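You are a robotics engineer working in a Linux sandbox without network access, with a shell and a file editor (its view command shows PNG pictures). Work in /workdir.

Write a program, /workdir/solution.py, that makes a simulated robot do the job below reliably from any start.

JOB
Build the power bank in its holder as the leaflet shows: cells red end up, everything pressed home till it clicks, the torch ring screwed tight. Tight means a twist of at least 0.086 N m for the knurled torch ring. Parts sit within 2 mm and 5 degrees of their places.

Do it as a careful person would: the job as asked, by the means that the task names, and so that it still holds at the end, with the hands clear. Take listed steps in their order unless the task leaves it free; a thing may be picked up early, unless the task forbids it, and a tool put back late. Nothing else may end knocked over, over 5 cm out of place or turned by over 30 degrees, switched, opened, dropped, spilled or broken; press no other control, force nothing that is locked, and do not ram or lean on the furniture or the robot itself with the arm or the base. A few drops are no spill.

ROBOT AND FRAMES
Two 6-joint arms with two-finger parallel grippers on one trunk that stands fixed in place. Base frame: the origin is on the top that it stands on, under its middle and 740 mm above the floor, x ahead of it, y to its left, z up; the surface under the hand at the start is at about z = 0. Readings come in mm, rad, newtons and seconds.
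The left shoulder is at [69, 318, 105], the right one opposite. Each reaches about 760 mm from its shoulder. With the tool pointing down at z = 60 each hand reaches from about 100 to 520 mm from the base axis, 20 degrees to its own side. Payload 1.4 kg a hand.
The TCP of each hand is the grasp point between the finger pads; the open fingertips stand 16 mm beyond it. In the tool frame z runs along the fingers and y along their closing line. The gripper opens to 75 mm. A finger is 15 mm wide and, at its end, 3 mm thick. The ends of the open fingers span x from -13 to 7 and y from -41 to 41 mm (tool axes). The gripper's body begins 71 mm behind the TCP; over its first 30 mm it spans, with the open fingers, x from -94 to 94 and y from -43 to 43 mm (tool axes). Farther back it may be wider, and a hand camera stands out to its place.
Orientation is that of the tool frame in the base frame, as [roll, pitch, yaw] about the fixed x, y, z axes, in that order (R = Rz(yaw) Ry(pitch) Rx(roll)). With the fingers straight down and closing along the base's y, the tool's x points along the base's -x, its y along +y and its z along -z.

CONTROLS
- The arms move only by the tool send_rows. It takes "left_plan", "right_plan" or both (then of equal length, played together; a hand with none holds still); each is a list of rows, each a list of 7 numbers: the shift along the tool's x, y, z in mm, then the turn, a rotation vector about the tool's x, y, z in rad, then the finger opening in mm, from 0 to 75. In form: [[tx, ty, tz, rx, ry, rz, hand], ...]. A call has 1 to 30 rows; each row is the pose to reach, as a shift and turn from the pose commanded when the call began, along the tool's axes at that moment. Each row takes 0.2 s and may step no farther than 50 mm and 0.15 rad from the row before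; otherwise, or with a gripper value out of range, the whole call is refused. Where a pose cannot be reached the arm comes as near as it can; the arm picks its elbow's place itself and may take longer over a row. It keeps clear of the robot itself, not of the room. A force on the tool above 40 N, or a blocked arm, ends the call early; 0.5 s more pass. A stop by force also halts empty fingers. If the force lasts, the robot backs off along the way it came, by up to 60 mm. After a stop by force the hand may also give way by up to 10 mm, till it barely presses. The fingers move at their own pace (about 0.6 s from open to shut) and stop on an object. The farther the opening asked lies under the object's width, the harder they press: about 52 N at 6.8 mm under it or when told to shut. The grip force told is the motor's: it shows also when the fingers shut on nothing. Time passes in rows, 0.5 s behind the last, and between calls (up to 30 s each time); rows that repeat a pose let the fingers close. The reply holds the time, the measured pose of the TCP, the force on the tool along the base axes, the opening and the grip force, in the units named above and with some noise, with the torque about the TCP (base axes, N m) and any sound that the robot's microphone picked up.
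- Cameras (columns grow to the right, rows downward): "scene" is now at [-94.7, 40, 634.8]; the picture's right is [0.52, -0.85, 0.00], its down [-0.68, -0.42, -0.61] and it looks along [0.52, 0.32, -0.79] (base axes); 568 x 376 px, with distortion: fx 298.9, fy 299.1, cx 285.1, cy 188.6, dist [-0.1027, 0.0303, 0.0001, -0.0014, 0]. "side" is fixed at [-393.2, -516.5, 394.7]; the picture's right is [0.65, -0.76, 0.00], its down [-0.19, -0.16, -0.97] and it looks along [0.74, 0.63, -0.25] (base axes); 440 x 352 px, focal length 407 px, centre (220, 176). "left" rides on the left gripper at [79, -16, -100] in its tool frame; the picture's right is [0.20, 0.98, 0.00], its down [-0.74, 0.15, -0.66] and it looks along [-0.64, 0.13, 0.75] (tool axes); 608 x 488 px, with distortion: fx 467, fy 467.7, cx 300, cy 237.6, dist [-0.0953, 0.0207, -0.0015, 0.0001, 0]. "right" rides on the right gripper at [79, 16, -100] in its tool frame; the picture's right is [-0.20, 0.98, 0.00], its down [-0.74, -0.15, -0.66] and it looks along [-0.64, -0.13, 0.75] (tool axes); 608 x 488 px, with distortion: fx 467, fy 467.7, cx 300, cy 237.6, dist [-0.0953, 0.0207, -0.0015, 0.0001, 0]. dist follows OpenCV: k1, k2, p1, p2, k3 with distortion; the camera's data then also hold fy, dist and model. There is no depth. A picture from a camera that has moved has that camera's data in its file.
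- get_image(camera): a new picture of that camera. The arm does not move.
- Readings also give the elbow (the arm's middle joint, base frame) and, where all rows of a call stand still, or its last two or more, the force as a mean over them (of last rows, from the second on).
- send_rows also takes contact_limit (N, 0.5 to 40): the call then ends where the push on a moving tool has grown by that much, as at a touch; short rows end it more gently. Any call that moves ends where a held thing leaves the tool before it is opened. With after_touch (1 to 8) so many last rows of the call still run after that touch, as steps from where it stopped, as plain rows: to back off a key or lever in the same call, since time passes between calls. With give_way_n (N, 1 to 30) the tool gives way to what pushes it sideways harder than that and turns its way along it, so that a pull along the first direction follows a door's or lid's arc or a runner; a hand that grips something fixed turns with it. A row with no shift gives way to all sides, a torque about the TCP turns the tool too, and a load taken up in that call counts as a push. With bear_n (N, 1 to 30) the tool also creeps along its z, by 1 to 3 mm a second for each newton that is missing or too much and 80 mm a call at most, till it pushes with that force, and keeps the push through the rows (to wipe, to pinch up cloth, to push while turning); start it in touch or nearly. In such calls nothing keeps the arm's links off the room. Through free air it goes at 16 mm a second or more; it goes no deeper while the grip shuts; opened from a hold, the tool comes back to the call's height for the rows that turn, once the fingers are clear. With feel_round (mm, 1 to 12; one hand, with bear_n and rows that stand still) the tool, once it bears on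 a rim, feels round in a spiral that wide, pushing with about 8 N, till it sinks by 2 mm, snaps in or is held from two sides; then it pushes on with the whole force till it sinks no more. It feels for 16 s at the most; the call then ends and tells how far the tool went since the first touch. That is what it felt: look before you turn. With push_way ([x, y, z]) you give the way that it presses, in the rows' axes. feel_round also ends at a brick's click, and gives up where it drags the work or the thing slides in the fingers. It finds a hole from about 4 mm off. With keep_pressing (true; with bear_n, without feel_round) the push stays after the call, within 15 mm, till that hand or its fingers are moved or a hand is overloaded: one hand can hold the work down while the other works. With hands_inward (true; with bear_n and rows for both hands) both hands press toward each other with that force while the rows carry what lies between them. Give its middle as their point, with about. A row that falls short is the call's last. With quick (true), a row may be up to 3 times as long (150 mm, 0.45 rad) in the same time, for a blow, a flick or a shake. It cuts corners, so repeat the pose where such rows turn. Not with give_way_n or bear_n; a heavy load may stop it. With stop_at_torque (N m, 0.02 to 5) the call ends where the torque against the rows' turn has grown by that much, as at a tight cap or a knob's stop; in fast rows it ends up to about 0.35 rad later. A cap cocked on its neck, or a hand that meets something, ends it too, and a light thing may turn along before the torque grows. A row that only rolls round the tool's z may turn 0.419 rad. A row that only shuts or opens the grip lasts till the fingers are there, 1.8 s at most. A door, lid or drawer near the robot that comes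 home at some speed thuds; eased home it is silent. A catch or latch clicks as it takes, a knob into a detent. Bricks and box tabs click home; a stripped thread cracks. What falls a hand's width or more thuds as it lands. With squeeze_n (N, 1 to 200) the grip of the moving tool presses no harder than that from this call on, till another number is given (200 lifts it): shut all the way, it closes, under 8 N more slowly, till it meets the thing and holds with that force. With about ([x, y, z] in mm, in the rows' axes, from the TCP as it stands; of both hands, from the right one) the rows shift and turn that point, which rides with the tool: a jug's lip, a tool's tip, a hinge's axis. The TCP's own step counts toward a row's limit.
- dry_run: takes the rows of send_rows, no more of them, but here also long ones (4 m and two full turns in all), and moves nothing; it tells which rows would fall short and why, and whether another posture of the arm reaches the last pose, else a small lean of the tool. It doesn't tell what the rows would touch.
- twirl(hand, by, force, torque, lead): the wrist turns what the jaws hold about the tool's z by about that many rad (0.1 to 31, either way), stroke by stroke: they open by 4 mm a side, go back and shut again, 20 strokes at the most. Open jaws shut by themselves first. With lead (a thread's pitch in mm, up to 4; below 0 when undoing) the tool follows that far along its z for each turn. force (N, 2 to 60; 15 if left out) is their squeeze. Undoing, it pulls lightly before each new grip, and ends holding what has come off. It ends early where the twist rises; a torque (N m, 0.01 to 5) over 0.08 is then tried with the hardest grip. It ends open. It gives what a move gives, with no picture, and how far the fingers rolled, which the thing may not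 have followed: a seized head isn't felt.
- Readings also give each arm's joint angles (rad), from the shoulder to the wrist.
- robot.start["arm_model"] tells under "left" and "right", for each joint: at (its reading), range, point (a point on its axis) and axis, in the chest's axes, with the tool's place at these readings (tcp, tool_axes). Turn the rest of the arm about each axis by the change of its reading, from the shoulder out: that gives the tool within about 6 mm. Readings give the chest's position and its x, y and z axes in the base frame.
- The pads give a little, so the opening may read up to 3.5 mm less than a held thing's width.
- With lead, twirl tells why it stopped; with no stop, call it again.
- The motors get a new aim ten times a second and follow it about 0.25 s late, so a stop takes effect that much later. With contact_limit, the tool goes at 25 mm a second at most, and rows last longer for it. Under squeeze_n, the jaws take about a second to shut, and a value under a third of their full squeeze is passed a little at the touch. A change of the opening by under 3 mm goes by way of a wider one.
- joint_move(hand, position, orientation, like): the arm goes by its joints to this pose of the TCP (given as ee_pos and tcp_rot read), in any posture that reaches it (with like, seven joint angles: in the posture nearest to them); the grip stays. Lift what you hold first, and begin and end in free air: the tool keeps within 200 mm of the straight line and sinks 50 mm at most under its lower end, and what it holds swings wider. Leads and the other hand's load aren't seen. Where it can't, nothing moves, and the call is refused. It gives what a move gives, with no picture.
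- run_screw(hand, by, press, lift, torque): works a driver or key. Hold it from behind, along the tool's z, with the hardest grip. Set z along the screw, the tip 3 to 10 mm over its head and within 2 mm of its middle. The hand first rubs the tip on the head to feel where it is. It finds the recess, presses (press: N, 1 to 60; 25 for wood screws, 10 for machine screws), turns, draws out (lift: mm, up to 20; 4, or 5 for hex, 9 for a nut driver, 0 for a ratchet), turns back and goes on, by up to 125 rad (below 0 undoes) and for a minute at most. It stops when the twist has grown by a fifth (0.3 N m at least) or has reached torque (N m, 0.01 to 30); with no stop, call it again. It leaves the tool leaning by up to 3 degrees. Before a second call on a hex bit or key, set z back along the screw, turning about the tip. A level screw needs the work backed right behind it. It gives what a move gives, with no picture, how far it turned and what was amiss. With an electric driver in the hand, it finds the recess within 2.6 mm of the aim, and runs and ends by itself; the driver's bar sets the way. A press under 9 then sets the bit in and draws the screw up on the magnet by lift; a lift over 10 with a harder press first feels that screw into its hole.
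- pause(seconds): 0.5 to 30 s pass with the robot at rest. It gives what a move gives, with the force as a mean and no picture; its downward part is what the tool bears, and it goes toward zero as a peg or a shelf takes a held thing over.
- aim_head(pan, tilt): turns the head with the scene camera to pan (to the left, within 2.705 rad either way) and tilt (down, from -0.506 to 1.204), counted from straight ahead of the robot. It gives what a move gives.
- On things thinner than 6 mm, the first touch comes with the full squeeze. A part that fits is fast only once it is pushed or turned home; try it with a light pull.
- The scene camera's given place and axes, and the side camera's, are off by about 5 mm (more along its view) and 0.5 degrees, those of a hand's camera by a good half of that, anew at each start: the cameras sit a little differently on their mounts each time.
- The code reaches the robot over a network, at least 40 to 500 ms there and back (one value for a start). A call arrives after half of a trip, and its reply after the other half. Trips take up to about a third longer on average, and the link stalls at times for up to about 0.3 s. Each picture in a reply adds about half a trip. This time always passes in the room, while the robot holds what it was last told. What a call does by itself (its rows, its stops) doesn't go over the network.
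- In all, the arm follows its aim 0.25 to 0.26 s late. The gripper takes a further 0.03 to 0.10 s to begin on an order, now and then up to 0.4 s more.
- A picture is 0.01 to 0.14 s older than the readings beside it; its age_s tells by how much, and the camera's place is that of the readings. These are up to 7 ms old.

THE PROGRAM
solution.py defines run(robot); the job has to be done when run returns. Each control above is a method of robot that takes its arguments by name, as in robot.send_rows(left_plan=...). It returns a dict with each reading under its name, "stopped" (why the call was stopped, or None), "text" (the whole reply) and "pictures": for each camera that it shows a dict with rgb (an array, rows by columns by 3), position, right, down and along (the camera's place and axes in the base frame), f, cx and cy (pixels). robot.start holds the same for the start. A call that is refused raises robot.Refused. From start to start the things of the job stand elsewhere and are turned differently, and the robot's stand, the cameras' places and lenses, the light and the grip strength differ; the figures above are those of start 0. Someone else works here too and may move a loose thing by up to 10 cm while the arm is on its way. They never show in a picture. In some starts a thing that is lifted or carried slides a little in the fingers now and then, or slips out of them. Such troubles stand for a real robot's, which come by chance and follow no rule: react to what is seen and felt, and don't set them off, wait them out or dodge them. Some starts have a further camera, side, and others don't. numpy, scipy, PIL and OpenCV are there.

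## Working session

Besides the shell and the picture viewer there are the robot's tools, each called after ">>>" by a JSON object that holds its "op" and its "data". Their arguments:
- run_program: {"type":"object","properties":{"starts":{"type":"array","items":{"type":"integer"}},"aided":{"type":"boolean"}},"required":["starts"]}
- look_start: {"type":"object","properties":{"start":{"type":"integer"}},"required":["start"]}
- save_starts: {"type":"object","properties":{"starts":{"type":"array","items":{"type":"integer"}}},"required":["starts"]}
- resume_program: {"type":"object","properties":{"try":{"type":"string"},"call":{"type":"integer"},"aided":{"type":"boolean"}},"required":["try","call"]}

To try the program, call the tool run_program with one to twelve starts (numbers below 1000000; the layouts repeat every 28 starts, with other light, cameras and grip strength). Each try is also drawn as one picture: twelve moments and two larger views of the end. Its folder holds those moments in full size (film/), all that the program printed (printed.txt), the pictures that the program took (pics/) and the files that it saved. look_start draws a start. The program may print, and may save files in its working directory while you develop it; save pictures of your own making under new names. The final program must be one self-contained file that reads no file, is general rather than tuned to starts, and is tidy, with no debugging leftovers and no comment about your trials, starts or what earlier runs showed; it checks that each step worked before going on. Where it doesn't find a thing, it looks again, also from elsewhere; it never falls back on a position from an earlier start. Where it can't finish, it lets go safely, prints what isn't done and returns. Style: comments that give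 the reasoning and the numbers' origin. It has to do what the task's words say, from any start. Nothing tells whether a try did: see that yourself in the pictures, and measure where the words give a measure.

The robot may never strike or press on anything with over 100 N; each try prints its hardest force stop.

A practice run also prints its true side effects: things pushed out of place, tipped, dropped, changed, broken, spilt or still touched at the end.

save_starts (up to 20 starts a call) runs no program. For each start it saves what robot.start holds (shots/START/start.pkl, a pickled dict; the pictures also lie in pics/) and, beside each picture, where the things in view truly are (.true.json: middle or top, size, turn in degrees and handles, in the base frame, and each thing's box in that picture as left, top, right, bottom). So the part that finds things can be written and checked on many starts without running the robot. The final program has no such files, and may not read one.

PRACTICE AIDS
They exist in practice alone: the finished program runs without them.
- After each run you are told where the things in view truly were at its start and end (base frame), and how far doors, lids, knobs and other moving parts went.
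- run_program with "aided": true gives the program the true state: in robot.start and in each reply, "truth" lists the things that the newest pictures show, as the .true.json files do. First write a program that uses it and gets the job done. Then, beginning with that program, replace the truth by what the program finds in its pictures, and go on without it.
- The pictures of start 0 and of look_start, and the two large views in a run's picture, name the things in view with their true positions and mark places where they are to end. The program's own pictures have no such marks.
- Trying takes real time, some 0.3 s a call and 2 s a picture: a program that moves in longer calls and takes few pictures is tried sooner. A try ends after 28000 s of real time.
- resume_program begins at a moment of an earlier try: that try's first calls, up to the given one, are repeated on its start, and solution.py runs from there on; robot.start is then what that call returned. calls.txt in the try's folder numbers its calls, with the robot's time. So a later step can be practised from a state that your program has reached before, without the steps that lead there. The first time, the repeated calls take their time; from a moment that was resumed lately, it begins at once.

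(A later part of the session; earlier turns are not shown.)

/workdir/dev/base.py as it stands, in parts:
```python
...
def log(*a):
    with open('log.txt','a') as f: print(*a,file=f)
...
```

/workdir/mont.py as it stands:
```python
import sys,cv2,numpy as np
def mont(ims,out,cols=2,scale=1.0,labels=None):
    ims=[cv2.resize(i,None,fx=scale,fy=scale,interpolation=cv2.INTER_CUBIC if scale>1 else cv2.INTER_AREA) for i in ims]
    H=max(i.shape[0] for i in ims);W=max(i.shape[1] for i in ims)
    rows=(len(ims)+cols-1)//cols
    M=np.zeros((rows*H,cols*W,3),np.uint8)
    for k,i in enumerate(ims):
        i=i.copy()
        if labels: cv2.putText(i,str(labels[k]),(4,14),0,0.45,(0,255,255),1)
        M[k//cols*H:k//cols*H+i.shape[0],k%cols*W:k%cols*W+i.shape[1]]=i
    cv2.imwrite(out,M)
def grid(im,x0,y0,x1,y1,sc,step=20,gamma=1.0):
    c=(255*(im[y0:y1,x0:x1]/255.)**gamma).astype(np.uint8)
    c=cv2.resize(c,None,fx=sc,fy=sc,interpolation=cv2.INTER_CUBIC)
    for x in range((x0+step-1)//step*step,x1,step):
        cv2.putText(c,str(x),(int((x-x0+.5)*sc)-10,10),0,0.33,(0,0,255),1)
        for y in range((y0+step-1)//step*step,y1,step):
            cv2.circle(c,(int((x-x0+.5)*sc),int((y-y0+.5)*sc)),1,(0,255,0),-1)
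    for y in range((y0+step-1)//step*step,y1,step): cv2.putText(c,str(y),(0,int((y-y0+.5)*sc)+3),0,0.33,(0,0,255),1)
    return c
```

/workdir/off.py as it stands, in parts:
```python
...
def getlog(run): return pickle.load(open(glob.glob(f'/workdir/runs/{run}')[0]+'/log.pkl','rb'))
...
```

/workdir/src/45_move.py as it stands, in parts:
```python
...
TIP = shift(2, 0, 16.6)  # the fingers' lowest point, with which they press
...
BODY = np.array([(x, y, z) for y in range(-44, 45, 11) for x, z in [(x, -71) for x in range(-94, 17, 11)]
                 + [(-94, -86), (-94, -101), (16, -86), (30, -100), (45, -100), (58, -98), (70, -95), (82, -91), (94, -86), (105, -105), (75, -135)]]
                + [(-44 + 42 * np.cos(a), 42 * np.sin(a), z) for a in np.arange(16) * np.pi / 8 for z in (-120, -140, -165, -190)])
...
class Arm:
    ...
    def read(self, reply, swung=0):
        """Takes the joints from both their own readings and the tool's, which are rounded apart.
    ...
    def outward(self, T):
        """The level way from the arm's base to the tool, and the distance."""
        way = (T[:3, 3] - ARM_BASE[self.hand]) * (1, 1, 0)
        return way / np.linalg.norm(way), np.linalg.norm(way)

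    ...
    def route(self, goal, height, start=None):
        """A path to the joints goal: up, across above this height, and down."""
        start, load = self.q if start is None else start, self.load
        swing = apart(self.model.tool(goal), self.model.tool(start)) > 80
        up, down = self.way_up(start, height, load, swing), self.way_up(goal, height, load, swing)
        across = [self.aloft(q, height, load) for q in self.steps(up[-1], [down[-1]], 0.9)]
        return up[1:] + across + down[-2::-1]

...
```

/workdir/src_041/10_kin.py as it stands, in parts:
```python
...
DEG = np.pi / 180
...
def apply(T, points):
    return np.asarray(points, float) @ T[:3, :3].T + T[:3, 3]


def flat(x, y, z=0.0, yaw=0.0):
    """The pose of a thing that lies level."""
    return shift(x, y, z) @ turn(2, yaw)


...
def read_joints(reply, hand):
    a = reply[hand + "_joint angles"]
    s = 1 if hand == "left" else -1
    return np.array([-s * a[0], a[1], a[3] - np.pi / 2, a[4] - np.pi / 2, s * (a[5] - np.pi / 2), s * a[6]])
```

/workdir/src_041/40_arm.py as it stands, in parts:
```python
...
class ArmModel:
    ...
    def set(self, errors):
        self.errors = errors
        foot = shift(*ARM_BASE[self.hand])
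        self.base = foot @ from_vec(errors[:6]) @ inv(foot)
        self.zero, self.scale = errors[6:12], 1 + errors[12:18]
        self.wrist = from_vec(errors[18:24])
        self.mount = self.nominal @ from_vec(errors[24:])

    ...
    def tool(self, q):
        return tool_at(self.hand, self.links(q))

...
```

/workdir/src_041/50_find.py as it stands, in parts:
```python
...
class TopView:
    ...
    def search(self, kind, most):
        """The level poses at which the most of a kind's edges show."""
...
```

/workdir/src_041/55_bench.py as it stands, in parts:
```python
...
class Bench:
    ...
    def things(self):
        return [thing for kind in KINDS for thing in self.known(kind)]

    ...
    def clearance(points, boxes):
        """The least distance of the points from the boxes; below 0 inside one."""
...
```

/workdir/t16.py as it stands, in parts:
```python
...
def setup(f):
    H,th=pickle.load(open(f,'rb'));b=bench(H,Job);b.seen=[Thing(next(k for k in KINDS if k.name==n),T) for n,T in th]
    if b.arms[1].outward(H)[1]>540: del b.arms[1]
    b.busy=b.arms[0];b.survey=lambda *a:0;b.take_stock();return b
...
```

>>> {"op": "run_program", "data": {"starts": [26,14,41,5,19,4], "aided": true}}

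```text
start 26: the program ran to its end; ended at 294 s after 172 calls; force stops 0; side effects: none; picture: runs/042_start26/film.png
truly, at the start (base frame, mm): blue contact plate middle [313.0, 668.0, 13.0], turned -58.0 degrees; red contact plate middle [377.0, 705.0, 13.0], turned -62.0 degrees; torch reflector middle [589.0, 233.0, 5.0], turned -20.0 degrees; grey cell spacer middle [106.0, 644.0, 5.0], turned -1.0 degrees; lithium cell middle [198.0, 375.0, 37.0], turned -89.0 degrees; lithium cell middle [199.0, 335.0, 37.0], turned -42.0 degrees; lithium cell middle [200.0, 295.0, 37.0], turned 5.0 degrees; lithium cell middle [201.0, 255.0, 37.0], turned 52.0 degrees; lithium cell middle [134.0, 208.0, 33.0], turned 62.0 degrees; lithium cell middle [417.0, 356.0, 33.0], turned -92.0 degrees; lithium cell middle [285.0, 268.0, 37.0], turned 40.0 degrees; lithium cell middle [278.0, 229.0, 37.0], turned 87.0 degrees; lithium cell middle [271.0, 189.0, 37.0], turned 134.0 degrees; lithium cell middle [288.0, 132.0, 33.0], turned -144.0 degrees; orange cell spacer middle [406.0, 242.0, 8.0], turned 156.0 degrees; power bank board middle [471.0, 738.0, 13.0], turned -80.0 degrees
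truly, at the end (base frame, mm): blue contact plate middle [313.0, 668.0, 13.0], turned -58.0 degrees; red contact plate middle [377.0, 705.0, 13.0], turned -62.0 degrees; torch reflector middle [589.0, 233.0, 5.0], turned -20.0 degrees; grey cell spacer middle [106.0, 644.0, 5.0], turned -1.0 degrees; lithium cell middle [198.0, 375.0, 37.0], turned -89.0 degrees; lithium cell middle [199.0, 335.0, 37.0], turned -42.0 degrees; lithium cell middle [200.0, 295.0, 37.0], turned 5.0 degrees; lithium cell middle [201.0, 255.0, 37.0], turned 52.0 degrees; lithium cell middle [134.0, 208.0, 33.0], turned 62.0 degrees; lithium cell middle [417.0, 356.0, 33.0], turned -92.0 degrees; lithium cell middle [285.0, 268.0, 37.0], turned 40.0 degrees; lithium cell middle [278.0, 229.0, 37.0], turned 87.0 degrees; lithium cell middle [271.0, 189.0, 37.0], turned 134.0 degrees; lithium cell middle [288.0, 132.0, 33.0], turned -144.0 degrees; orange cell spacer middle [406.0, 242.0, 8.0], turned 156.0 degrees; power bank board middle [165.0, 481.0, 7.0], turned -90.0 degrees

start 14: the program ran to its end; ended at 528 s after 222 calls; force stops 0; side effects: none; picture: runs/042_start14/film.png
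truly, at the start (base frame, mm): blue contact plate middle [293.0, 569.0, 13.0], turned -82.0 degrees; red contact plate middle [367.0, 576.0, 13.0], turned -86.0 degrees; torch reflector middle [205.0, 258.0, 5.0], turned -45.0 degrees; grey cell spacer middle [174.0, 523.0, 5.0], turned -127.0 degrees; lithium cell middle [277.0, 157.0, 37.0], turned -96.0 degrees; lithium cell middle [272.0, 117.0, 37.0], turned -49.0 degrees; lithium cell middle [268.0, 77.0, 37.0], turned -2.0 degrees; lithium cell middle [263.0, 37.0, 37.0], turned 45.0 degrees; lithium cell middle [75.0, 104.0, 33.0], turned -57.0 degrees; lithium cell middle [416.0, 200.0, 33.0], turned -6.0 degrees; lithium cell middle [394.0, 91.0, 33.0], turned -38.0 degrees; lithium cell middle [337.0, 114.0, 37.0], turned 93.0 degrees; lithium cell middle [333.0, 74.0, 37.0], turned 140.0 degrees; lithium cell middle [467.0, -47.0, 33.0], turned -16.0 degrees; orange cell spacer middle [619.0, 35.0, 8.0], turned 95.0 degrees; power bank board middle [411.0, 290.0, 7.0], turned -100.0 degrees
truly, at the end (base frame, mm): blue contact plate middle [293.0, 569.0, 13.0], turned -82.0 degrees; red contact plate middle [367.0, 576.0, 13.0], turned -86.0 degrees; torch reflector middle [205.0, 258.0, 5.0], turned -45.0 degrees; grey cell spacer middle [174.0, 523.0, 5.0], turned -127.0 degrees; lithium cell middle [277.0, 157.0, 37.0], turned -96.0 degrees; lithium cell middle [272.0, 117.0, 37.0], turned -49.0 degrees; lithium cell middle [268.0, 77.0, 37.0], turned -2.0 degrees; lithium cell middle [263.0, 37.0, 37.0], turned 45.0 degrees; lithium cell middle [75.0, 104.0, 33.0], turned -57.0 degrees; lithium cell middle [416.0, 200.0, 33.0], turned -6.0 degrees; lithium cell middle [394.0, 91.0, 33.0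], turned -38.0 degrees; lithium cell middle [337.0, 114.0, 37.0], turned 93.0 degrees; lithium cell middle [333.0, 74.0, 37.0], turned 140.0 degrees; lithium cell middle [467.0, -47.0, 33.0], turned -16.0 degrees; orange cell spacer middle [619.0, 35.0, 8.0], turned 95.0 degrees; power bank board middle [411.0, 290.0, 7.0], turned -100.0 degrees
^^^^^^^^^^^^^^^^^^^^^^^^^^
  File "solution.py", line 819, in send
    reply = self.robot.send_rows(**plan, **options)
  File "solution.py", line 2314, in f
    if r.get('clock',0)>CAP: raise RuntimeError('time cap')
                             ^^^^^^^^^^^^^^^^^^^^^^^^^^^^^^
RuntimeError: time cap

start 41: the program ran to its end; ended at 432 s after 586 calls; force stops 0; side effects: none; picture: runs/042_start41/film.png
truly, at the start (base frame, mm): blue contact plate middle [317.0, 662.0, 13.0], turned -98.0 degrees; red contact plate middle [390.0, 649.0, 13.0], turned -102.0 degrees; torch reflector middle [139.0, 318.0, 5.0], turned -35.0 degrees; grey cell spacer middle [171.0, 622.0, 5.0], turned -135.0 degrees; lithium cell middle [278.0, 345.0, 33.0], turned -162.0 degrees; lithium cell middle [232.0, 225.0, 37.0], turned -48.0 degrees; lithium cell middle [228.0, 185.0, 37.0], turned -1.0 degrees; lithium cell middle [224.0, 145.0, 37.0], turned 46.0 degrees; lithium cell middle [421.0, 82.0, 33.0], turned 54.0 degrees; lithium cell middle [395.0, 490.0, 33.0], turned 36.0 degrees; lithium cell middle [412.0, 338.0, 33.0], turned 97.0 degrees; lithium cell middle [315.0, 213.0, 37.0], turned 107.0 degrees; lithium cell middle [321.0, 173.0, 37.0], turned 154.0 degrees; lithium cell middle [327.0, 133.0, 37.0], turned -159.0 degrees; orange cell spacer middle [416.0, 185.0, 8.0], turned 124.0 degrees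; power bank board middle [166.0, 401.0, 7.0], turned -33.0 degrees
truly, at the end (base frame, mm): blue contact plate middle [317.0, 662.0, 13.0], turned -98.0 degrees; red contact plate middle [390.0, 649.0, 13.0], turned -102.0 degrees; torch reflector middle [396.0, 431.0, 5.0], turned 29.0 degrees; grey cell spacer middle [171.0, 622.0, 5.0], turned -135.0 degrees; lithium cell middle [320.0, 332.0, 9.0], turned 62.0 degrees; lithium cell middle [232.0, 225.0, 37.0], turned -48.0 degrees; lithium cell middle [228.0, 185.0, 37.0], turned -1.0 degrees; lithium cell middle [224.0, 145.0, 37.0], turned 46.0 degrees; lithium cell middle [421.0, 82.0, 33.0], turned 54.0 degrees; lithium cell middle [395.0, 490.0, 33.0], turned 36.0 degrees; lithium cell middle [412.0, 338.0, 33.0], turned 97.0 degrees; lithium cell middle [315.0, 213.0, 37.0], turned 107.0 degrees; lithium cell middle [321.0, 173.0, 37.0], turned 154.0 degrees; lithium cell middle [327.0, 133.0, 37.0], turned -159.0 degrees; orange cell spacer middle [416.0, 185.0, 8.0], turned 124.0 degrees; power bank board middle [166.0, 401.0, 7.0], turned -33.0 degrees

start 5: the program ran to its end; ended at 248 s after 150 calls; force stops 0; side effects: none; picture: runs/042_start5/film.png
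truly, at the start (base frame, mm): blue contact plate middle [362.0, 656.0, 13.0], turned -90.0 degrees; red contact plate middle [436.0, 653.0, 13.0], turned -94.0 degrees; torch reflector middle [406.0, 141.0, 5.0], turned 126.0 degrees; grey cell spacer middle [154.0, 707.0, 5.0], turned -63.0 degrees; lithium cell middle [265.0, 255.0, 37.0], turned -91.0 degrees; lithium cell middle [264.0, 215.0, 37.0], turned -44.0 degrees; lithium cell middle [146.0, 291.0, 33.0], turned -4.0 degrees; lithium cell middle [213.0, 233.0, 33.0], turned 70.0 degrees; lithium cell middle [123.0, 126.0, 33.0], turned 127.0 degrees; lithium cell middle [424.0, 356.0, 33.0], turned -99.0 degrees; lithium cell middle [329.0, 226.0, 37.0], turned 57.0 degrees; lithium cell middle [333.0, 186.0, 37.0], turned 104.0 degrees; lithium cell middle [337.0, 146.0, 37.0], turned 151.0 degrees; lithium cell middle [411.0, 84.0, 33.0], turned -161.0 degrees; orange cell spacer middle [413.0, 245.0, 8.0], turned -86.0 degrees; power bank board middle [519.0, 718.0, 11.0], turned 111.0 degrees
truly, at the end (base frame, mm): blue contact plate middle [362.0, 655.0, 13.0], turned -90.0 degrees; red contact plate middle [436.0, 653.0, 13.0], turned -94.0 degrees; torch reflector middle [406.0, 141.0, 5.0], turned 126.0 degrees; grey cell spacer middle [154.0, 707.0, 5.0], turned -63.0 degrees; lithium cell middle [265.0, 255.0, 37.0], turned -91.0 degrees; lithium cell middle [264.0, 215.0, 37.0], turned -44.0 degrees; lithium cell middle [146.0, 291.0, 33.0], turned -4.0 degrees; lithium cell middle [213.0, 233.0, 33.0], turned 70.0 degrees; lithium cell middle [123.0, 126.0, 33.0], turned 127.0 degrees; lithium cell middle [424.0, 356.0, 33.0], turned -99.0 degrees; lithium cell middle [329.0,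 226.0, 37.0], turned 57.0 degrees; lithium cell middle [333.0, 186.0, 37.0], turned 104.0 degrees; lithium cell middle [337.0, 146.0, 37.0], turned 151.0 degrees; lithium cell middle [411.0, 84.0, 33.0], turned -161.0 degrees; orange cell spacer middle [413.0, 245.0, 8.0], turned -86.0 degrees; power bank board middle [216.0, 430.0, 7.0], turned 90.0 degrees

start 19: the program ran to its end; ended at 162 s after 89 calls; force stops 0; side effects: none; picture: runs/042_start19/film.png
truly, at the start (base frame, mm): blue contact plate middle [361.0, 530.0, 13.0], turned -88.0 degrees; red contact plate middle [435.0, 530.0, 13.0], turned -92.0 degrees; torch reflector middle [207.0, 309.0, 5.0], turned -50.0 degrees; grey cell spacer middle [103.0, 483.0, 5.0], turned -25.0 degrees; lithium cell middle [242.0, 165.0, 37.0], turned -78.0 degrees; lithium cell middle [250.0, 125.0, 37.0], turned -31.0 degrees; lithium cell middle [259.0, 86.0, 37.0], turned 16.0 degrees; lithium cell middle [267.0, 47.0, 37.0], turned 63.0 degrees; lithium cell middle [391.0, 5.0, 33.0], turned -158.0 degrees; lithium cell middle [393.0, 260.0, 33.0], turned -56.0 degrees; lithium cell middle [412.0, 94.0, 33.0], turned 146.0 degrees; lithium cell middle [330.0, 115.0, 37.0], turned 98.0 degrees; lithium cell middle [330.0, 75.0, 37.0], turned 145.0 degrees; lithium cell middle [330.0, 35.0, 37.0], turned -168.0 degrees; orange cell spacer middle [138.0, 76.0, 8.0], turned 75.0 degrees; power bank board middle [260.0, 602.0, 7.0], turned 14.0 degrees
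truly, at the end (base frame, mm): blue contact plate middle [361.0, 530.0, 13.0], turned -88.0 degrees; red contact plate middle [435.0, 530.0, 13.0], turned -92.0 degrees; torch reflector middle [207.0, 309.0, 5.0], turned -50.0 degrees; grey cell spacer middle [103.0, 483.0, 5.0], turned -25.0 degrees; lithium cell middle [242.0, 165.0, 37.0], turned -78.0 degrees; lithium cell middle [250.0, 125.0, 37.0], turned -31.0 degrees; lithium cell middle [259.0, 86.0, 37.0], turned 16.0 degrees; lithium cell middle [267.0, 47.0, 37.0], turned 63.0 degrees; lithium cell middle [391.0, 5.0, 33.0], turned -158.0 degrees; lithium cell middle [393.0, 260.0, 33.0], turned -56.0 degrees; lithium cell middle [412.0, 94.0, 33.0], turned 146.0 degrees; lithium cell middle [330.0, 115.0, 37.0], turned 98.0 degrees; lithium cell middle [330.0, 75.0, 37.0], turned 145.0 degrees; lithium cell middle [330.0, 35.0, 37.0], turned -168.0 degrees; orange cell spacer middle [138.0, 76.0, 8.0], turned 75.0 degrees; power bank board middle [260.0, 602.0, 7.0], turned 14.0 degrees

start 4: the program ran to its end; ended at 126 s after 72 calls; force stops 0; side effects: none; picture: runs/042_start4/film.png
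truly, at the start (base frame, mm): blue contact plate middle [374.0, 534.0, 13.0], turned -87.0 degrees; red contact plate middle [448.0, 535.0, 13.0], turned -91.0 degrees; torch reflector middle [193.0, 231.0, 5.0], turned 72.0 degrees; grey cell spacer middle [211.0, 442.0, 5.0], turned -180.0 degrees; lithium cell middle [271.0, 221.0, 37.0], turned -90.0 degrees; lithium cell middle [271.0, 181.0, 37.0], turned -43.0 degrees; lithium cell middle [271.0, 141.0, 37.0], turned 4.0 degrees; lithium cell middle [210.0, 102.0, 33.0], turned -76.0 degrees; lithium cell middle [160.0, -7.0, 33.0], turned -154.0 degrees; lithium cell middle [443.0, 230.0, 33.0], turned 151.0 degrees; lithium cell middle [380.0, 195.0, 33.0], turned 151.0 degrees; lithium cell middle [330.0, 115.0, 37.0], turned 98.0 degrees; lithium cell middle [330.0, 75.0, 37.0], turned 145.0 degrees; lithium cell middle [393.0, 49.0, 33.0], turned -32.0 degrees; orange cell spacer middle [436.0, 359.0, 8.0], turned -108.0 degrees; power bank board middle [250.0, 533.0, 7.0], turned 137.0 degrees
truly, at the end (base frame, mm): blue contact plate middle [374.0, 534.0, 13.0], turned -87.0 degrees; red contact plate middle [448.0, 535.0, 13.0], turned -91.0 degrees; torch reflector middle [193.0, 231.0, 5.0], turned 72.0 degrees; grey cell spacer middle [211.0, 442.0, 5.0], turned -180.0 degrees; lithium cell middle [271.0, 221.0, 37.0], turned -90.0 degrees; lithium cell middle [271.0, 181.0, 37.0], turned -43.0 degrees; lithium cell middle [271.0, 141.0, 37.0], turned 4.0 degrees; lithium cell middle [210.0, 102.0, 33.0], turned -76.0 degrees; lithium cell middle [160.0, -7.0, 33.0], turned -154.0 degrees; lithium cell middle [443.0, 230.0, 33.0], turned 151.0 degrees; lithium cell middle [380.0, 195.0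, 33.0], turned 151.0 degrees; lithium cell middle [330.0, 115.0, 37.0], turned 98.0 degrees; lithium cell middle [330.0, 75.0, 37.0], turned 145.0 degrees; lithium cell middle [393.0, 49.0, 33.0], turned -32.0 degrees; orange cell spacer middle [436.0, 359.0, 8.0], turned -108.0 degrees; power bank board middle [250.0, 533.0, 7.0], turned 137.0 degrees
```

```bash
cd /workdir; for d in runs/042*; do echo $d; grep -E "^===|TROUBLE|^ grip|^ rake|make way|put down|^ inspect|^ held|Error|^end" $d/log.txt | cut -c1-150 | tr -s ' ' | head -34; done
```

```text
runs/042_start14
=== orange cell spacer t 135.6 call 83
 inspect False [618.59 30.6 2.56 -0.39 0.5 94.96] moved [0. 0. 0.] things 21
 inspect False [620.62 36.25 4.17 -0.46 -0.07 95.38] moved [0. 0. 0.] things 21
 inspect False [620.67 35.71 4.1 -0.57 -0.13 95.31] moved [0. 0. 0.] things 21
 inspect False [620.12 35.16 4.28 -0.49 -0.28 95.21] moved [0. 0. 0.] things 21
 inspect False [620.69 34.96 4.46 -0.63 -0.13 95.26] moved [0. 0. 0.] things 21
 inspect False [620.11 35.42 3.96 -0.51 -0.09 95.24] moved [0. 0. 0.] things 21
 inspect False [620.1 34.22 4.67 -0.53 -0.19 95.26] moved [0. 0. 0.] things 21
 inspect False [619.76 35.18 3.77 -0.38 -0.06 95.22] moved [0. 0. 0.] things 21
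 inspect False [620.43 34.66 4.43 -0.61 -0.27 95.23] moved [0. 0. 0.] things 21
 inspect False [620.97 34.52 4.3 -0.64 -0.2 95.12] moved [0. 0. 0.] things 21
TROUBLE the orange cell spacer could not be picked up [('persist', 2256), ('cycle', 2341), ('fetch', 1968)]
 inspect False [620.21 35.52 4.09 -0.43 -0.14 95.23] moved [0. 0. 0.] things 21
 inspect False [620.53 35.19 4.3 -0.6 -0.25 95.17] moved [0. 0. 0.] things 21
 inspect False [620.33 34.51 4.35 -0.6 -0.23 95.18] moved [0. 0. 0.] things 21
 inspect False [620.15 34.86 4.67 -0.59 -0.3 95.23] moved [0. 0. 0.] things 21
 inspect False [620.99 35.87 4.12 -0.47 -0.25 95.3 ] moved [0. 0. 0.] things 21
 inspect False [620.85 36.81 4.6 -0.46 -0.29 95.44] moved [0. 0. 0.] things 21
 inspect False [620.53 34.86 4.05 -0.6 -0.37 95.21] moved [0. 0. 0.] things 21
 inspect False [620.52 35.92 3.74 -0.54 -0.09 95.25] moved [0. 0. 0.] things 21
 if r.get('clock',0)>CAP: raise RuntimeError('time cap')
RuntimeError: time cap
end 222 calls 488 s, cpu 115
runs/042_start19
=== sleeve t 161.1 call 89
TROUBLE a pose on the way is out of reach [('persist', 2256), ('cycle', 2341), ('fetch', 1963), ('take', 1862), ('inspect', 1687), ('look_over', 1670)
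TROUBLE a pose on the way is out of reach [('persist', 2256), ('cycle', 2341), ('fetch', 1963), ('take', 1862), ('inspect', 1687), ('look_over', 1670)
TROUBLE a pose on the way is out of reach [('persist', 2256), ('cycle', 2341), ('fetch', 1963), ('take', 1862), ('inspect', 1687), ('look_over', 1670)
TROUBLE a pose on the way is out of reach [('persist', 2256), ('cycle', 2341), ('fetch', 1963), ('take', 1862), ('inspect', 1687), ('look_over', 1670)
TROUBLE a pose on the way is out of reach [('persist', 2256), ('cycle', 2341), ('fetch', 1963), ('take', 1862), ('inspect', 1687), ('look_over', 1670)
TROUBLE: GAVE UP
end 89 calls 160 s, cpu 35
runs/042_start26
=== board t 121.1 call 85
 inspect True [460.89 740.18 6.54 11.24 13.8 101.07] moved [-2.44 -1.34 1.3 ] things 22
 make way board
 rake board [470.2 718.7 15.24 14.97 -33.87 46.06] [-10.42 -59.09]
 inspect True [454.22 696.09 7.5 10.65 -3.3 100.53] moved [ 3.75 14.99 0.96] things 22
 make way board
 inspect True [454.97 699.01 7.12 11.02 -4.4 101.81] moved [ 0.75 2.93 -0.38] things 22
 grip 9.6 left [ 40. 5.45 10.08 23.51 -23.51 87.75] 25 q [ 39.84 45.96 -25.05 -49.62 -3.13 -26.64]
 held 0.64 66 [ 0.01 1.48 -0.3 0.22 -0.09 -0.54] 5.5
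 held 0.6 62 [ 0.29 1.12 -0.19 0.53 -0.34 -1.04] 5.5
 put down [-1.12 1.55 -0.4 0.34 0.17 0.13] [161.49 499.13 0. -0. -0. -90. ] []
 inspect True [165.15 501.23 -0.42 -0.62 0.07 -89.83] moved [ 2.11 0.98 -0.02] things 22
 grip 0.2 left [0. 0. 1.5 0. 0. 0. ] 52.0 q [ 65.94 5.45 33.79 -39.52 2.05 26.83]
 held 0.72 62 [ 1.1 -0.23 0.34 -2.4 -0.33 -0. ] 34.5
 held 0.81 70 [ 0.01 -0.13 0.32 0.68 -0.57 -0.22] 34.5
 put down [0.02 0.45 0.34 0.22 0.23 0.07] [161.49 479.13 0. 0. 0. 90. ] []
=== reflector t 235.6 call 154
 inspect True [592.02 234.01 -0.65 -1.09 -0.31 0.05] moved [ 0.03 -1.17 1.65] things 22
 make way reflector
TROUBLE the reflector cannot be gripped where it lies [('persist', 2256), ('cycle', 2341), ('fetch', 1967), ('make_way', 1931)]
 inspect True [591.82 233.63 -0.63 -0.93 -0.57 -0. ] moved [-0.2 -0.39 0.02] things 22
 make way reflector
TROUBLE the reflector cannot be gripped where it lies [('persist', 2256), ('cycle', 2341), ('fetch', 1967), ('make_way', 1931)]
 inspect True [593.25 233.96 -0.04 -0.81 -1.09 0.01] moved [1.43 0.33 0.6 ] things 22
 make way reflector
TROUBLE the reflector cannot be gripped where it lies [('persist', 2256), ('cycle', 2341), ('fetch', 1967), ('make_way', 1931)]
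 inspect True [592.12 233.33 -1.03 -1.54 -0.88 0. ] moved [-1.13 -0.63 -0.99] things 22
 make way reflector
TROUBLE the reflector cannot be gripped where it lies [('persist', 2256), ('cycle', 2341), ('fetch', 1967), ('make_way', 1931)]
 inspect True [591.39 234.74 -1.45 -0.78 -0.48 0.01] moved [-0.72 1.41 -0.42] things 22
 make way reflector
TROUBLE the reflector cannot be gripped where it lies [('persist', 2256), ('cycle', 2341), ('fetch', 1967), ('make_way', 1931)]
TROUBLE: GAVE UP
end 172 calls 324 s, cpu 93
runs/042_start4
=== sleeve t 125.9 call 72
TROUBLE a pose on the way is out of reach [('persist', 2256), ('cycle', 2341), ('fetch', 1963), ('take', 1862), ('inspect', 1687), ('look_over', 1670)
TROUBLE a pose on the way is out of reach [('persist', 2256), ('cycle', 2341), ('fetch', 1963), ('take', 1862), ('inspect', 1687), ('look_over', 1670)
TROUBLE a pose on the way is out of reach [('persist', 2256), ('cycle', 2341), ('fetch', 1963), ('take', 1862), ('inspect', 1687), ('look_over', 1670)
TROUBLE a pose on the way is out of reach [('persist', 2256), ('cycle', 2341), ('fetch', 1963), ('take', 1862), ('inspect', 1687), ('look_over', 1670)
TROUBLE a pose on the way is out of reach [('persist', 2256), ('cycle', 2341), ('fetch', 1963), ('take', 1862), ('inspect', 1687), ('look_over', 1670)
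TROUBLE: GAVE UP
end 72 calls 125 s, cpu 27
runs/042_start41
=== reflector t 131.5 call 79
 inspect True [137.93 316.58 -1.33 -0.37 0.31 -0. ] moved [ 1.81 2.01 -0.39] things 22
 make way reflector
 inspect True [138.74 316.96 -0.86 -0.24 0.08 -0. ] moved [0.81 0.37 0.47] things 22
 grip 6.3 left [-1.96 0. 5.48 0. 30. 0. ] 36.0 q [ 32.71 3.46 50.04 -26.6 -5.11 9.08]
TROUBLE the arm was stopped: left hand out of reach, approached as far as the arm can [('persist', 2256), ('cycle', 2341), ('fetch', 1967), ('make_way
TROUBLE the arm was stopped: left hand out of reach, approached as far as the arm can [('persist', 2254), ('recover', 1848), ('rise', 942), ('follow',
 inspect True [138.64 316.51 -1.23 -0.38 0.46 -0. ] moved [-0.1 -0.44 -0.37] things 22
 make way reflector
 inspect True [139.28 316.63 -0.93 -0.39 0.01 0. ] moved [0.64 0.12 0.3 ] things 22
 grip 12.3 left [-1.96 0. 5.48 0. 30. 0. ] 36.0 q [ 32.47 3.59 49.95 -26.61 -5.22 8.95]
TROUBLE the arm was stopped: left hand out of reach, approached as far as the arm can [('persist', 2256), ('cycle', 2341), ('fetch', 1967), ('make_way
 inspect True [137.97 316.74 -1.46 -0.27 0.38 0.01] moved [-1.31 0.11 -0.53] things 22
 make way reflector
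 inspect True [138.4 317.32 -0.89 -0.18 0.25 -0. ] moved [0.42 0.58 0.57] things 22
 grip 15.2 left [ -1.96 -20.5 5.48 0. 30. 0. ] 75.0 q [ 27.05 4.28 49.13 -26.97 -7.94 14.37]
TROUBLE something is in the hand's way [('persist', 2256), ('cycle', 2341), ('fetch', 1967), ('make_way', 1923), ('shift_aside', 1878), ('take', 1866)
 inspect True [138.47 316.44 -1.05 -0.45 0.32 -0. ] moved [ 0.07 -0.88 -0.16] things 22
 make way reflector
TROUBLE the arm was stopped: left hand out of reach, approached as far as the arm can [('persist', 2256), ('cycle', 2341), ('fetch', 1967), ('make_way
 inspect True [138.27 317.07 -1.27 -0.3 0.32 0. ] moved [-0.2 0.63 -0.21] things 22
 make way reflector
 inspect True [138.21 317.37 -0.9 -0.22 0.21 0. ] moved [-0.06 0.3 0.37] things 21
 grip 13.5 left [ -1.96 -20.5 5.48 0. 30. 0. ] 75.0 q [ 27.17 4.24 49.18 -26.97 -7.96 14.3 ]
 held 0.78 43 [ 0.31 0.1 0. 0. -0. -0. ] 17.9
 held 0.95 52 [-0.01 0.02 0. -0. -0.01 -0. ] 17.9
 put down [-3.25 -0.2 0.68 -0.19 0.94 0.04] [216.09 451.38 0. 0. 0. 150. ] []
 inspect True [220.44 452.6 -0.95 -1.15 0.02 150.12] moved [ 1.44 2.67 -1.62] things 21
 grip 1.2 left [0. 0. 4.5 0. 0. 0. ] 36.0 q [ 46.04 1.42 36.93 -41.83 -0.88 -1.53]
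 held 0.96 50 [ 0.72 0.05 0. 0.02 0.01 -0. ] 17.8
 held 0.98 51 [ 0.01 -0.01 0. 0.01 -0.01 -0. ] 17.8
 put down [ 0.3 1.43 -1.03 0.1 -0.22 0.02] [396.09 431.38 0. 0. 0. 0. ] []
end 586 calls 509 s, cpu 87
runs/042_start5
=== board t 131.5 call 83
 inspect True [516.35 722.7 4.4 1.17 10.16 111.33] moved [ 0.59 0.32 -1.41] things 21
 make way board
 rake board [510.82 747.35 12.12 5.14 -45.8 12.11] [-10.42 -59.09]
 inspect False [505.93 663.61 4.4 1.17 10.16 111.33] moved [0. 0. 0.] things 21
 inspect True [512.82 717.31 7.04 -0.86 10.08 111.48] moved [0.94 1.65 1.72] things 21
 make way board
 inspect True [513.1 716.04 5.95 -0.01 10.58 112.12] moved [ 0.29 -1.27 -1.1 ] things 21
 grip 11.6 left [ 40. 4.53 11.48 35.95 -35.95 84.69] 25 q [ 43.65 53.93 -38.59 -55.07 -16.21 -14.99]
 held 0.45 46 [-0.18 0.24 -0.11 -0.7 0.74 -0.28] 5.8
 held 0.43 44 [-0.15 -0.13 -0.2 -0.68 0.49 -0.07] 5.8
 put down [-2.13 3.86 1.08 1.01 0.69 -0.55] [214.01 489.01 0. -0. -0. -90. ] []
 inspect True [217.99 491.12 0.52 -0.08 0.69 89.81] moved [ 0.12 -0.03 -0.56] things 21
 grip 0.3 left [0. 0. 1.5 0. 0. 0. ] 52.0 q [ 58.79 6.6 31.9 -42.31 0.7 29.83]
 held 0.8 70 [ 0.27 -0.27 1.15 -1.47 -0.51 0.27] 34.9
 held 0.82 72 [-0.02 -0.07 0.25 -0.12 -0.3 -0.13] 34.9
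 put down [ 0.03 -0.15 0.49 -0.08 -0.17 -0.11] [214.01 429.01 0. 0. 0. 90. ] []
end 150 calls 247 s, cpu 46
```

```bash
cd /workdir; sed -n '/=== refl/,$p' runs/042_start41/log.txt | grep -v "dry_run" | cut -c1-330 | tr -s ' ' | head -50; python - <<'E'
from off import *
L,V=getlog('042_start41');last=None
for l in L:
    if 'truth' in l[3]:
        c=[(t['centre'],t['tilt']) for t in l[3]['truth'] if 'lithium' in t['name'] and np.hypot(t['centre'][0]-290,t['centre'][1]-340)<60]
        if c and c!=last: print(l[0],l[1],c);last=c
print([(l[0],l[1][:4]) for l in L if l[0]>79 and l[1]!='dry_run'])
E
```

```text
=== reflector t 131.5 call 79
 inspect True [137.93 316.58 -1.33 -0.37 0.31 -0. ] moved [ 1.81 2.01 -0.39] things 22
 make way reflector
 inspect True [138.74 316.96 -0.86 -0.24 0.08 -0. ] moved [0.81 0.37 0.47] things 22
 grip 6.3 left [-1.96 0. 5.48 0. 30. 0. ] 36.0 q [ 32.71 3.46 50.04 -26.6 -5.11 9.08]
 close 0.76 61 [-1.13 1.52 2.04 0.44 -0.09 -0.01]
 # 167 send_rows {'left hand out of reach, approached as far as the arm can': "row 3 (row 3: the arm would meet the robot's body; short by 3.0 mm and 0.0 rad)"}
TROUBLE the arm was stopped: left hand out of reach, approached as far as the arm can [('persist', 2256), ('cycle', 2341), ('fetch', 1967), ('make_way', 1923), ('shift_aside', 1878), ('take', 1866), ('pick', 1750), ('look_closely', 1740), ('feel_table', 1789), ('touch_down', 1039), ('straight', 883), ('follow', 866), ('send', 82
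 # 169 send_rows {'left hand out of reach, approached as far as the arm can': "row 9 (row 9: the arm would meet the robot's body; short by 4.0 mm and 0.052 rad)"}
TROUBLE the arm was stopped: left hand out of reach, approached as far as the arm can [('persist', 2254), ('recover', 1848), ('rise', 942), ('follow', 866), ('send', 825)]
 inspect True [138.64 316.51 -1.23 -0.38 0.46 -0. ] moved [-0.1 -0.44 -0.37] things 22
 make way reflector
 inspect True [139.28 316.63 -0.93 -0.39 0.01 0. ] moved [0.64 0.12 0.3 ] things 22
 grip 12.3 left [-1.96 0. 5.48 0. 30. 0. ] 36.0 q [ 32.47 3.59 49.95 -26.61 -5.22 8.95]
 close 0.68 54 [-1.65 2.53 2.06 1.08 -0.05 -0.01]
 # 250 send_rows {'left hand out of reach, approached as far as the arm can': "row 6 (row 6: the arm would meet the robot's body; short by 5.0 mm and 0.0 rad)"}
TROUBLE the arm was stopped: left hand out of reach, approached as far as the arm can [('persist', 2256), ('cycle', 2341), ('fetch', 1967), ('make_way', 1923), ('shift_aside', 1878), ('take', 1866), ('pick', 1750), ('look_closely', 1740), ('feel_table', 1789), ('touch_down', 1039), ('straight', 883), ('follow', 866), ('send', 82
 inspect True [137.97 316.74 -1.46 -0.27 0.38 0.01] moved [-1.31 0.11 -0.53] things 22
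 make way reflector
 inspect True [138.4 317.32 -0.89 -0.18 0.25 -0. ] moved [0.42 0.58 0.57] things 22
 grip 15.2 left [ -1.96 -20.5 5.48 0. 30. 0. ] 75.0 q [ 27.05 4.28 49.13 -26.97 -7.94 14.37]
TROUBLE something is in the hand's way [('persist', 2256), ('cycle', 2341), ('fetch', 1967), ('make_way', 1923), ('shift_aside', 1878), ('take', 1866), ('pick', 1748), ('travel', 1316), ('travel', 982), ('follow', 869)]
 inspect True [138.47 316.44 -1.05 -0.45 0.32 -0. ] moved [ 0.07 -0.88 -0.16] things 22
 make way reflector
 # 435 send_rows {'left hand out of reach, approached as far as the arm can': "row 10 (row 10: the arm would meet the robot's body; short by 3.0 mm and 0.07 rad)"}
TROUBLE the arm was stopped: left hand out of reach, approached as far as the arm can [('persist', 2256), ('cycle', 2341), ('fetch', 1967), ('make_way', 1923), ('shift_aside', 1878), ('take', 1862), ('inspect', 1687), ('look_over', 1678), ('visit', 1322), ('travel', 982), ('follow', 866), ('send', 825)]
 inspect True [138.27 317.07 -1.27 -0.3 0.32 0. ] moved [-0.2 0.63 -0.21] things 22
 make way reflector
 inspect True [138.21 317.37 -0.9 -0.22 0.21 0. ] moved [-0.06 0.3 0.37] things 21
 grip 13.5 left [ -1.96 -20.5 5.48 0. 30. 0. ] 75.0 q [ 27.17 4.24 49.18 -26.97 -7.96 14.3 ]
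 close 0.81 65 [-0.96 0.39 1.79 -0.79 -0.18 0. ]
 down [1.39 0.26 8.22]
 table -0.7131269445405053 0.1805861727283684
 lined 0 [-0.58 -0.26 0.31]
 at [-1.12 -0.41 -0.53 -0.06 -0.23 0.33]
 held 0.78 43 [ 0.31 0.1 0. 0. -0. -0. ] 17.9
 held 0.95 52 [-0.01 0.02 0. -0. -0.01 -0. ] 17.9
 down [ 1.63 -0.63 0.59]
 down [ 2.13 -0.79 3.42]
 down [ 2.64 -1.23 6.41]
 put down [-3.25 -0.2 0.68 -0.19 0.94 0.04] [216.09 451.38 0. 0. 0. 150. ] []
 inspect True [220.44 452.6 -0.95 -1.15 0.02 150.12] moved [ 1.44 2.67 -1.62] things 21
 grip 1.2 left [0. 0. 4.5 0. 0. 0. ] 36.0 q [ 46.04 1.42 36.93 -41.83 -0.88 -1.53]
 close 0.99 79 [-2.75 -0.38 1.08 0.95 0.77 -0. ]
 down [0.51 1.9 5.32]
 table -0.16824814097438434 -0.05089045966496997
 lined 0 [-0.09 -0.4 0. ]
 at [-0.09 0.23 0.56 0.04 0.04 0. ]
 held 0.96 50 [ 0.72 0.05 0. 0.02 0.01 -0. ] 17.8
 held 0.98 51 [ 0.01 -0.01 0. 0.01 -0.01 -0. ] 17.8
1 joint_move [([278.0, 345.0, 33.0], 0)]
346 send_rows [([288.0, 342.0, 33.0], 17)]
347 dry_run [([288.0, 343.0, 33.0], 17)]
348 send_rows [([320.0, 332.0, 9.0], 90)]
[(123, 'send'), (124, 'get_'), (161, 'send'), (162, 'get_'), (165, 'send'), (166, 'get_'), (167, 'send'), (169, 'send'), (171, 'send'), (172, 'join'), (203, 'send'), (204, 'get_'), (239, 'send'), (240, 'get_'), (248, 'send'), (249, 'get_'), (250, 'send'), (252, 'send'), (253, 'join'), (284, 'send'), (285, 'get_'), (328, 'send'), (329, 'get_'), (346, 'send'), (348, 'send'), (379, 'send'), (380, 'get_'), (435, 'send'), (436, 'join'), (467, 'send'), (468, 'get_'), (531, 'send'), (532, 'get_'), (544, 'send'), (545, 'get_'), (546, 'send'), (547, 'send'), (548, 'send'), (549, 'send'), (551, 'send'), (552, 'get_'), (554, 'send'), (555, 'get_'), (556, 'send'), (557, 'send'), (558, 'send'), (559, 'send'), (560, 'send'), (563, 'send'), (564, 'get_'),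 (567, 'send'), (568, 'get_'), (569, 'send'), (570, 'send'), (571, 'send'), (572, 'send'), (574, 'send'), (575, 'get_'), (577, 'send'), (580, 'send'), (581, 'get_'), (582, 'send'), (583, 'send'), (584, 'send'), (585, 'send'), (586, 'send')]
```

```bash
cd /workdir; cat > t58.py <<'E'
from t53 import *
b=setup('runs/042_start41/things.pkl');arm=b.arms[0];txt=open('runs/042_start41/log.txt').read()
arm.model.set(np.array(re.search(r'errors left \[(.*?)\]',txt)[1].split(),float)*arm.model.SIGMA)
L,V=getlog('042_start41');cell=[(flat(278,345,0),(18,18,65))];work=[(b.holder,(117,54,106))]
Q={l[0]:read_joints(l[3],'left') for l in L if 'left_joint angles' in l[3]};F={l[0]:l[3]['follow'][0] for l in L if 'follow' in l[3]}
def show(n,q):
    T=arm.model.tool(q);print(n,(q/DEG).round(),(T@TIP)[:3,3].round(),'reach',round(arm.outward(T)[1]),'cell',round(b.clearance(apply(T,BODY),cell)),'work',round(b.clearance(apply(T,BODY),work)))
for n in (161,165,167,169,171,328,346,348,531,544,549,551): show(n,Q[n])
show('goal',F[346])
for q in arm.route(F[346],95,Q[328]): show('r',q)
E
python t58.py; grep -E "# (16[0-9]|17[01]|34[0-8]|43[0-5]|54[0-9]|55[01]) " runs/042_start41/log.txt | cut -c1-150
```

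```text
161 [ -8. -25.  36. -14.  -0.  51.] [197. 247.  97.] reach 148 cell 121 work 97
165 [ 33.   1.  49. -23.  -5.   9.] [134. 312.  21.] reach 83 cell 20 work 21
167 [ 33.   3.  50. -25.  -5.   9.] [135. 315.  12.] reach 85 cell 20 work 19
169 [ 33. -17.  41.  -7.  -5.   8.] [135. 315.  87.] reach 84 cell 75 work 48
171 [ 32. -26.  38.  -6.  -5.   8.] [144. 320. 101.] reach 90 cell 111 work 79
328 [ -7. -25.  36. -13.   0.  50.] [196. 251.  98.] reach 145 cell 123 work 98
346 [ 27.  -1.  44. -23. -14.  11.] [181. 296.  33.] reach 126 cell 14 work -1
348 [ 26. -14.  33.  -7. -14.  12.] [182. 296. 107.] reach 126 cell 98 work 57
531 [ -7. -25.  36. -14.   0.  50.] [197. 250.  98.] reach 147 cell 122 work 97
544 [ 27.   2.  48. -24.  -8.  14.] [150. 300.  19.] reach 98 cell 0 work 11
549 [ 27.   3.  49. -27.  -8.  14.] [149. 300.   8.] reach 97 cell 0 work 11
551 [ 27. -22.  38.  -6.  -7.  14.] [152. 302. 100.] reach 96 cell 99 work 67
   # 167 send_rows {'left hand out of reach, approached as far as the arm can': "row 3 (row 3: the arm would meet the robot's body; short by 3.0 mm an
   # 169 send_rows {'left hand out of reach, approached as far as the arm can': "row 9 (row 9: the arm would meet the robot's body; short by 4.0 mm an
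   # 340 dry_run {'left hand would fall short': "row 9, 10, 11, 12, 13, 14, 15, 16 (row 9: the arm would meet the robot's body; short by 23.0 mm and 0
   # 341 dry_run {'left hand would fall short': "row 18, 19, 20, 21, 22, 23, 24, 25 (row 18: the arm would meet the robot's body; short by 20.0 mm and
   # 342 dry_run {'left hand would fall short': "row 15 (row 15: the arm would meet the robot's body; short by 5.0 mm and 0.0 rad; another posture of 
   # 343 dry_run {'left hand would fall short': "row 9, 22 (row 9: the arm would meet the robot's body; short by 7.0 mm and 0.017 rad; another posture
   # 430 dry_run {'left hand would fall short': "row 15, 16, 17, 18, 19, 20, 21, 22 (row 15: the arm would meet the robot's body; short by 25.0 mm and
   # 431 dry_run {'left hand would fall short': "row 9, 10, 11, 12, 13, 14, 21, 22, 23, 24, 25, 26, 27, 28 (row 9: the arm would meet the robot's body
   # 432 dry_run {'left hand would fall short': "row 11, 12, 13, 14, 15, 16, 17, 18 (row 11: the arm would meet the robot's body; short by 6.0 mm and 
   # 435 send_rows {'left hand out of reach, approached as far as the arm can': "row 10 (row 10: the arm would meet the robot's body; short by 3.0 mm 
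   # 540 dry_run {'left hand would fall short': "row 10, 12, 13, 14, 15, 16 (row 10: the arm would meet the robot's body; short by 4.0 mm and 0.0 rad;
   # 541 dry_run {'left hand would fall short': "row 7, 19, 20, 21, 22, 23 (row 7: the arm would meet the robot's body; short by 8.0 mm and 0.0 rad; nTraceback (most recent call last):
  File "/workdir/t58.py", line 9, in <module>
    show('goal',F[346])
                ~^^^^^
KeyError: 346
```

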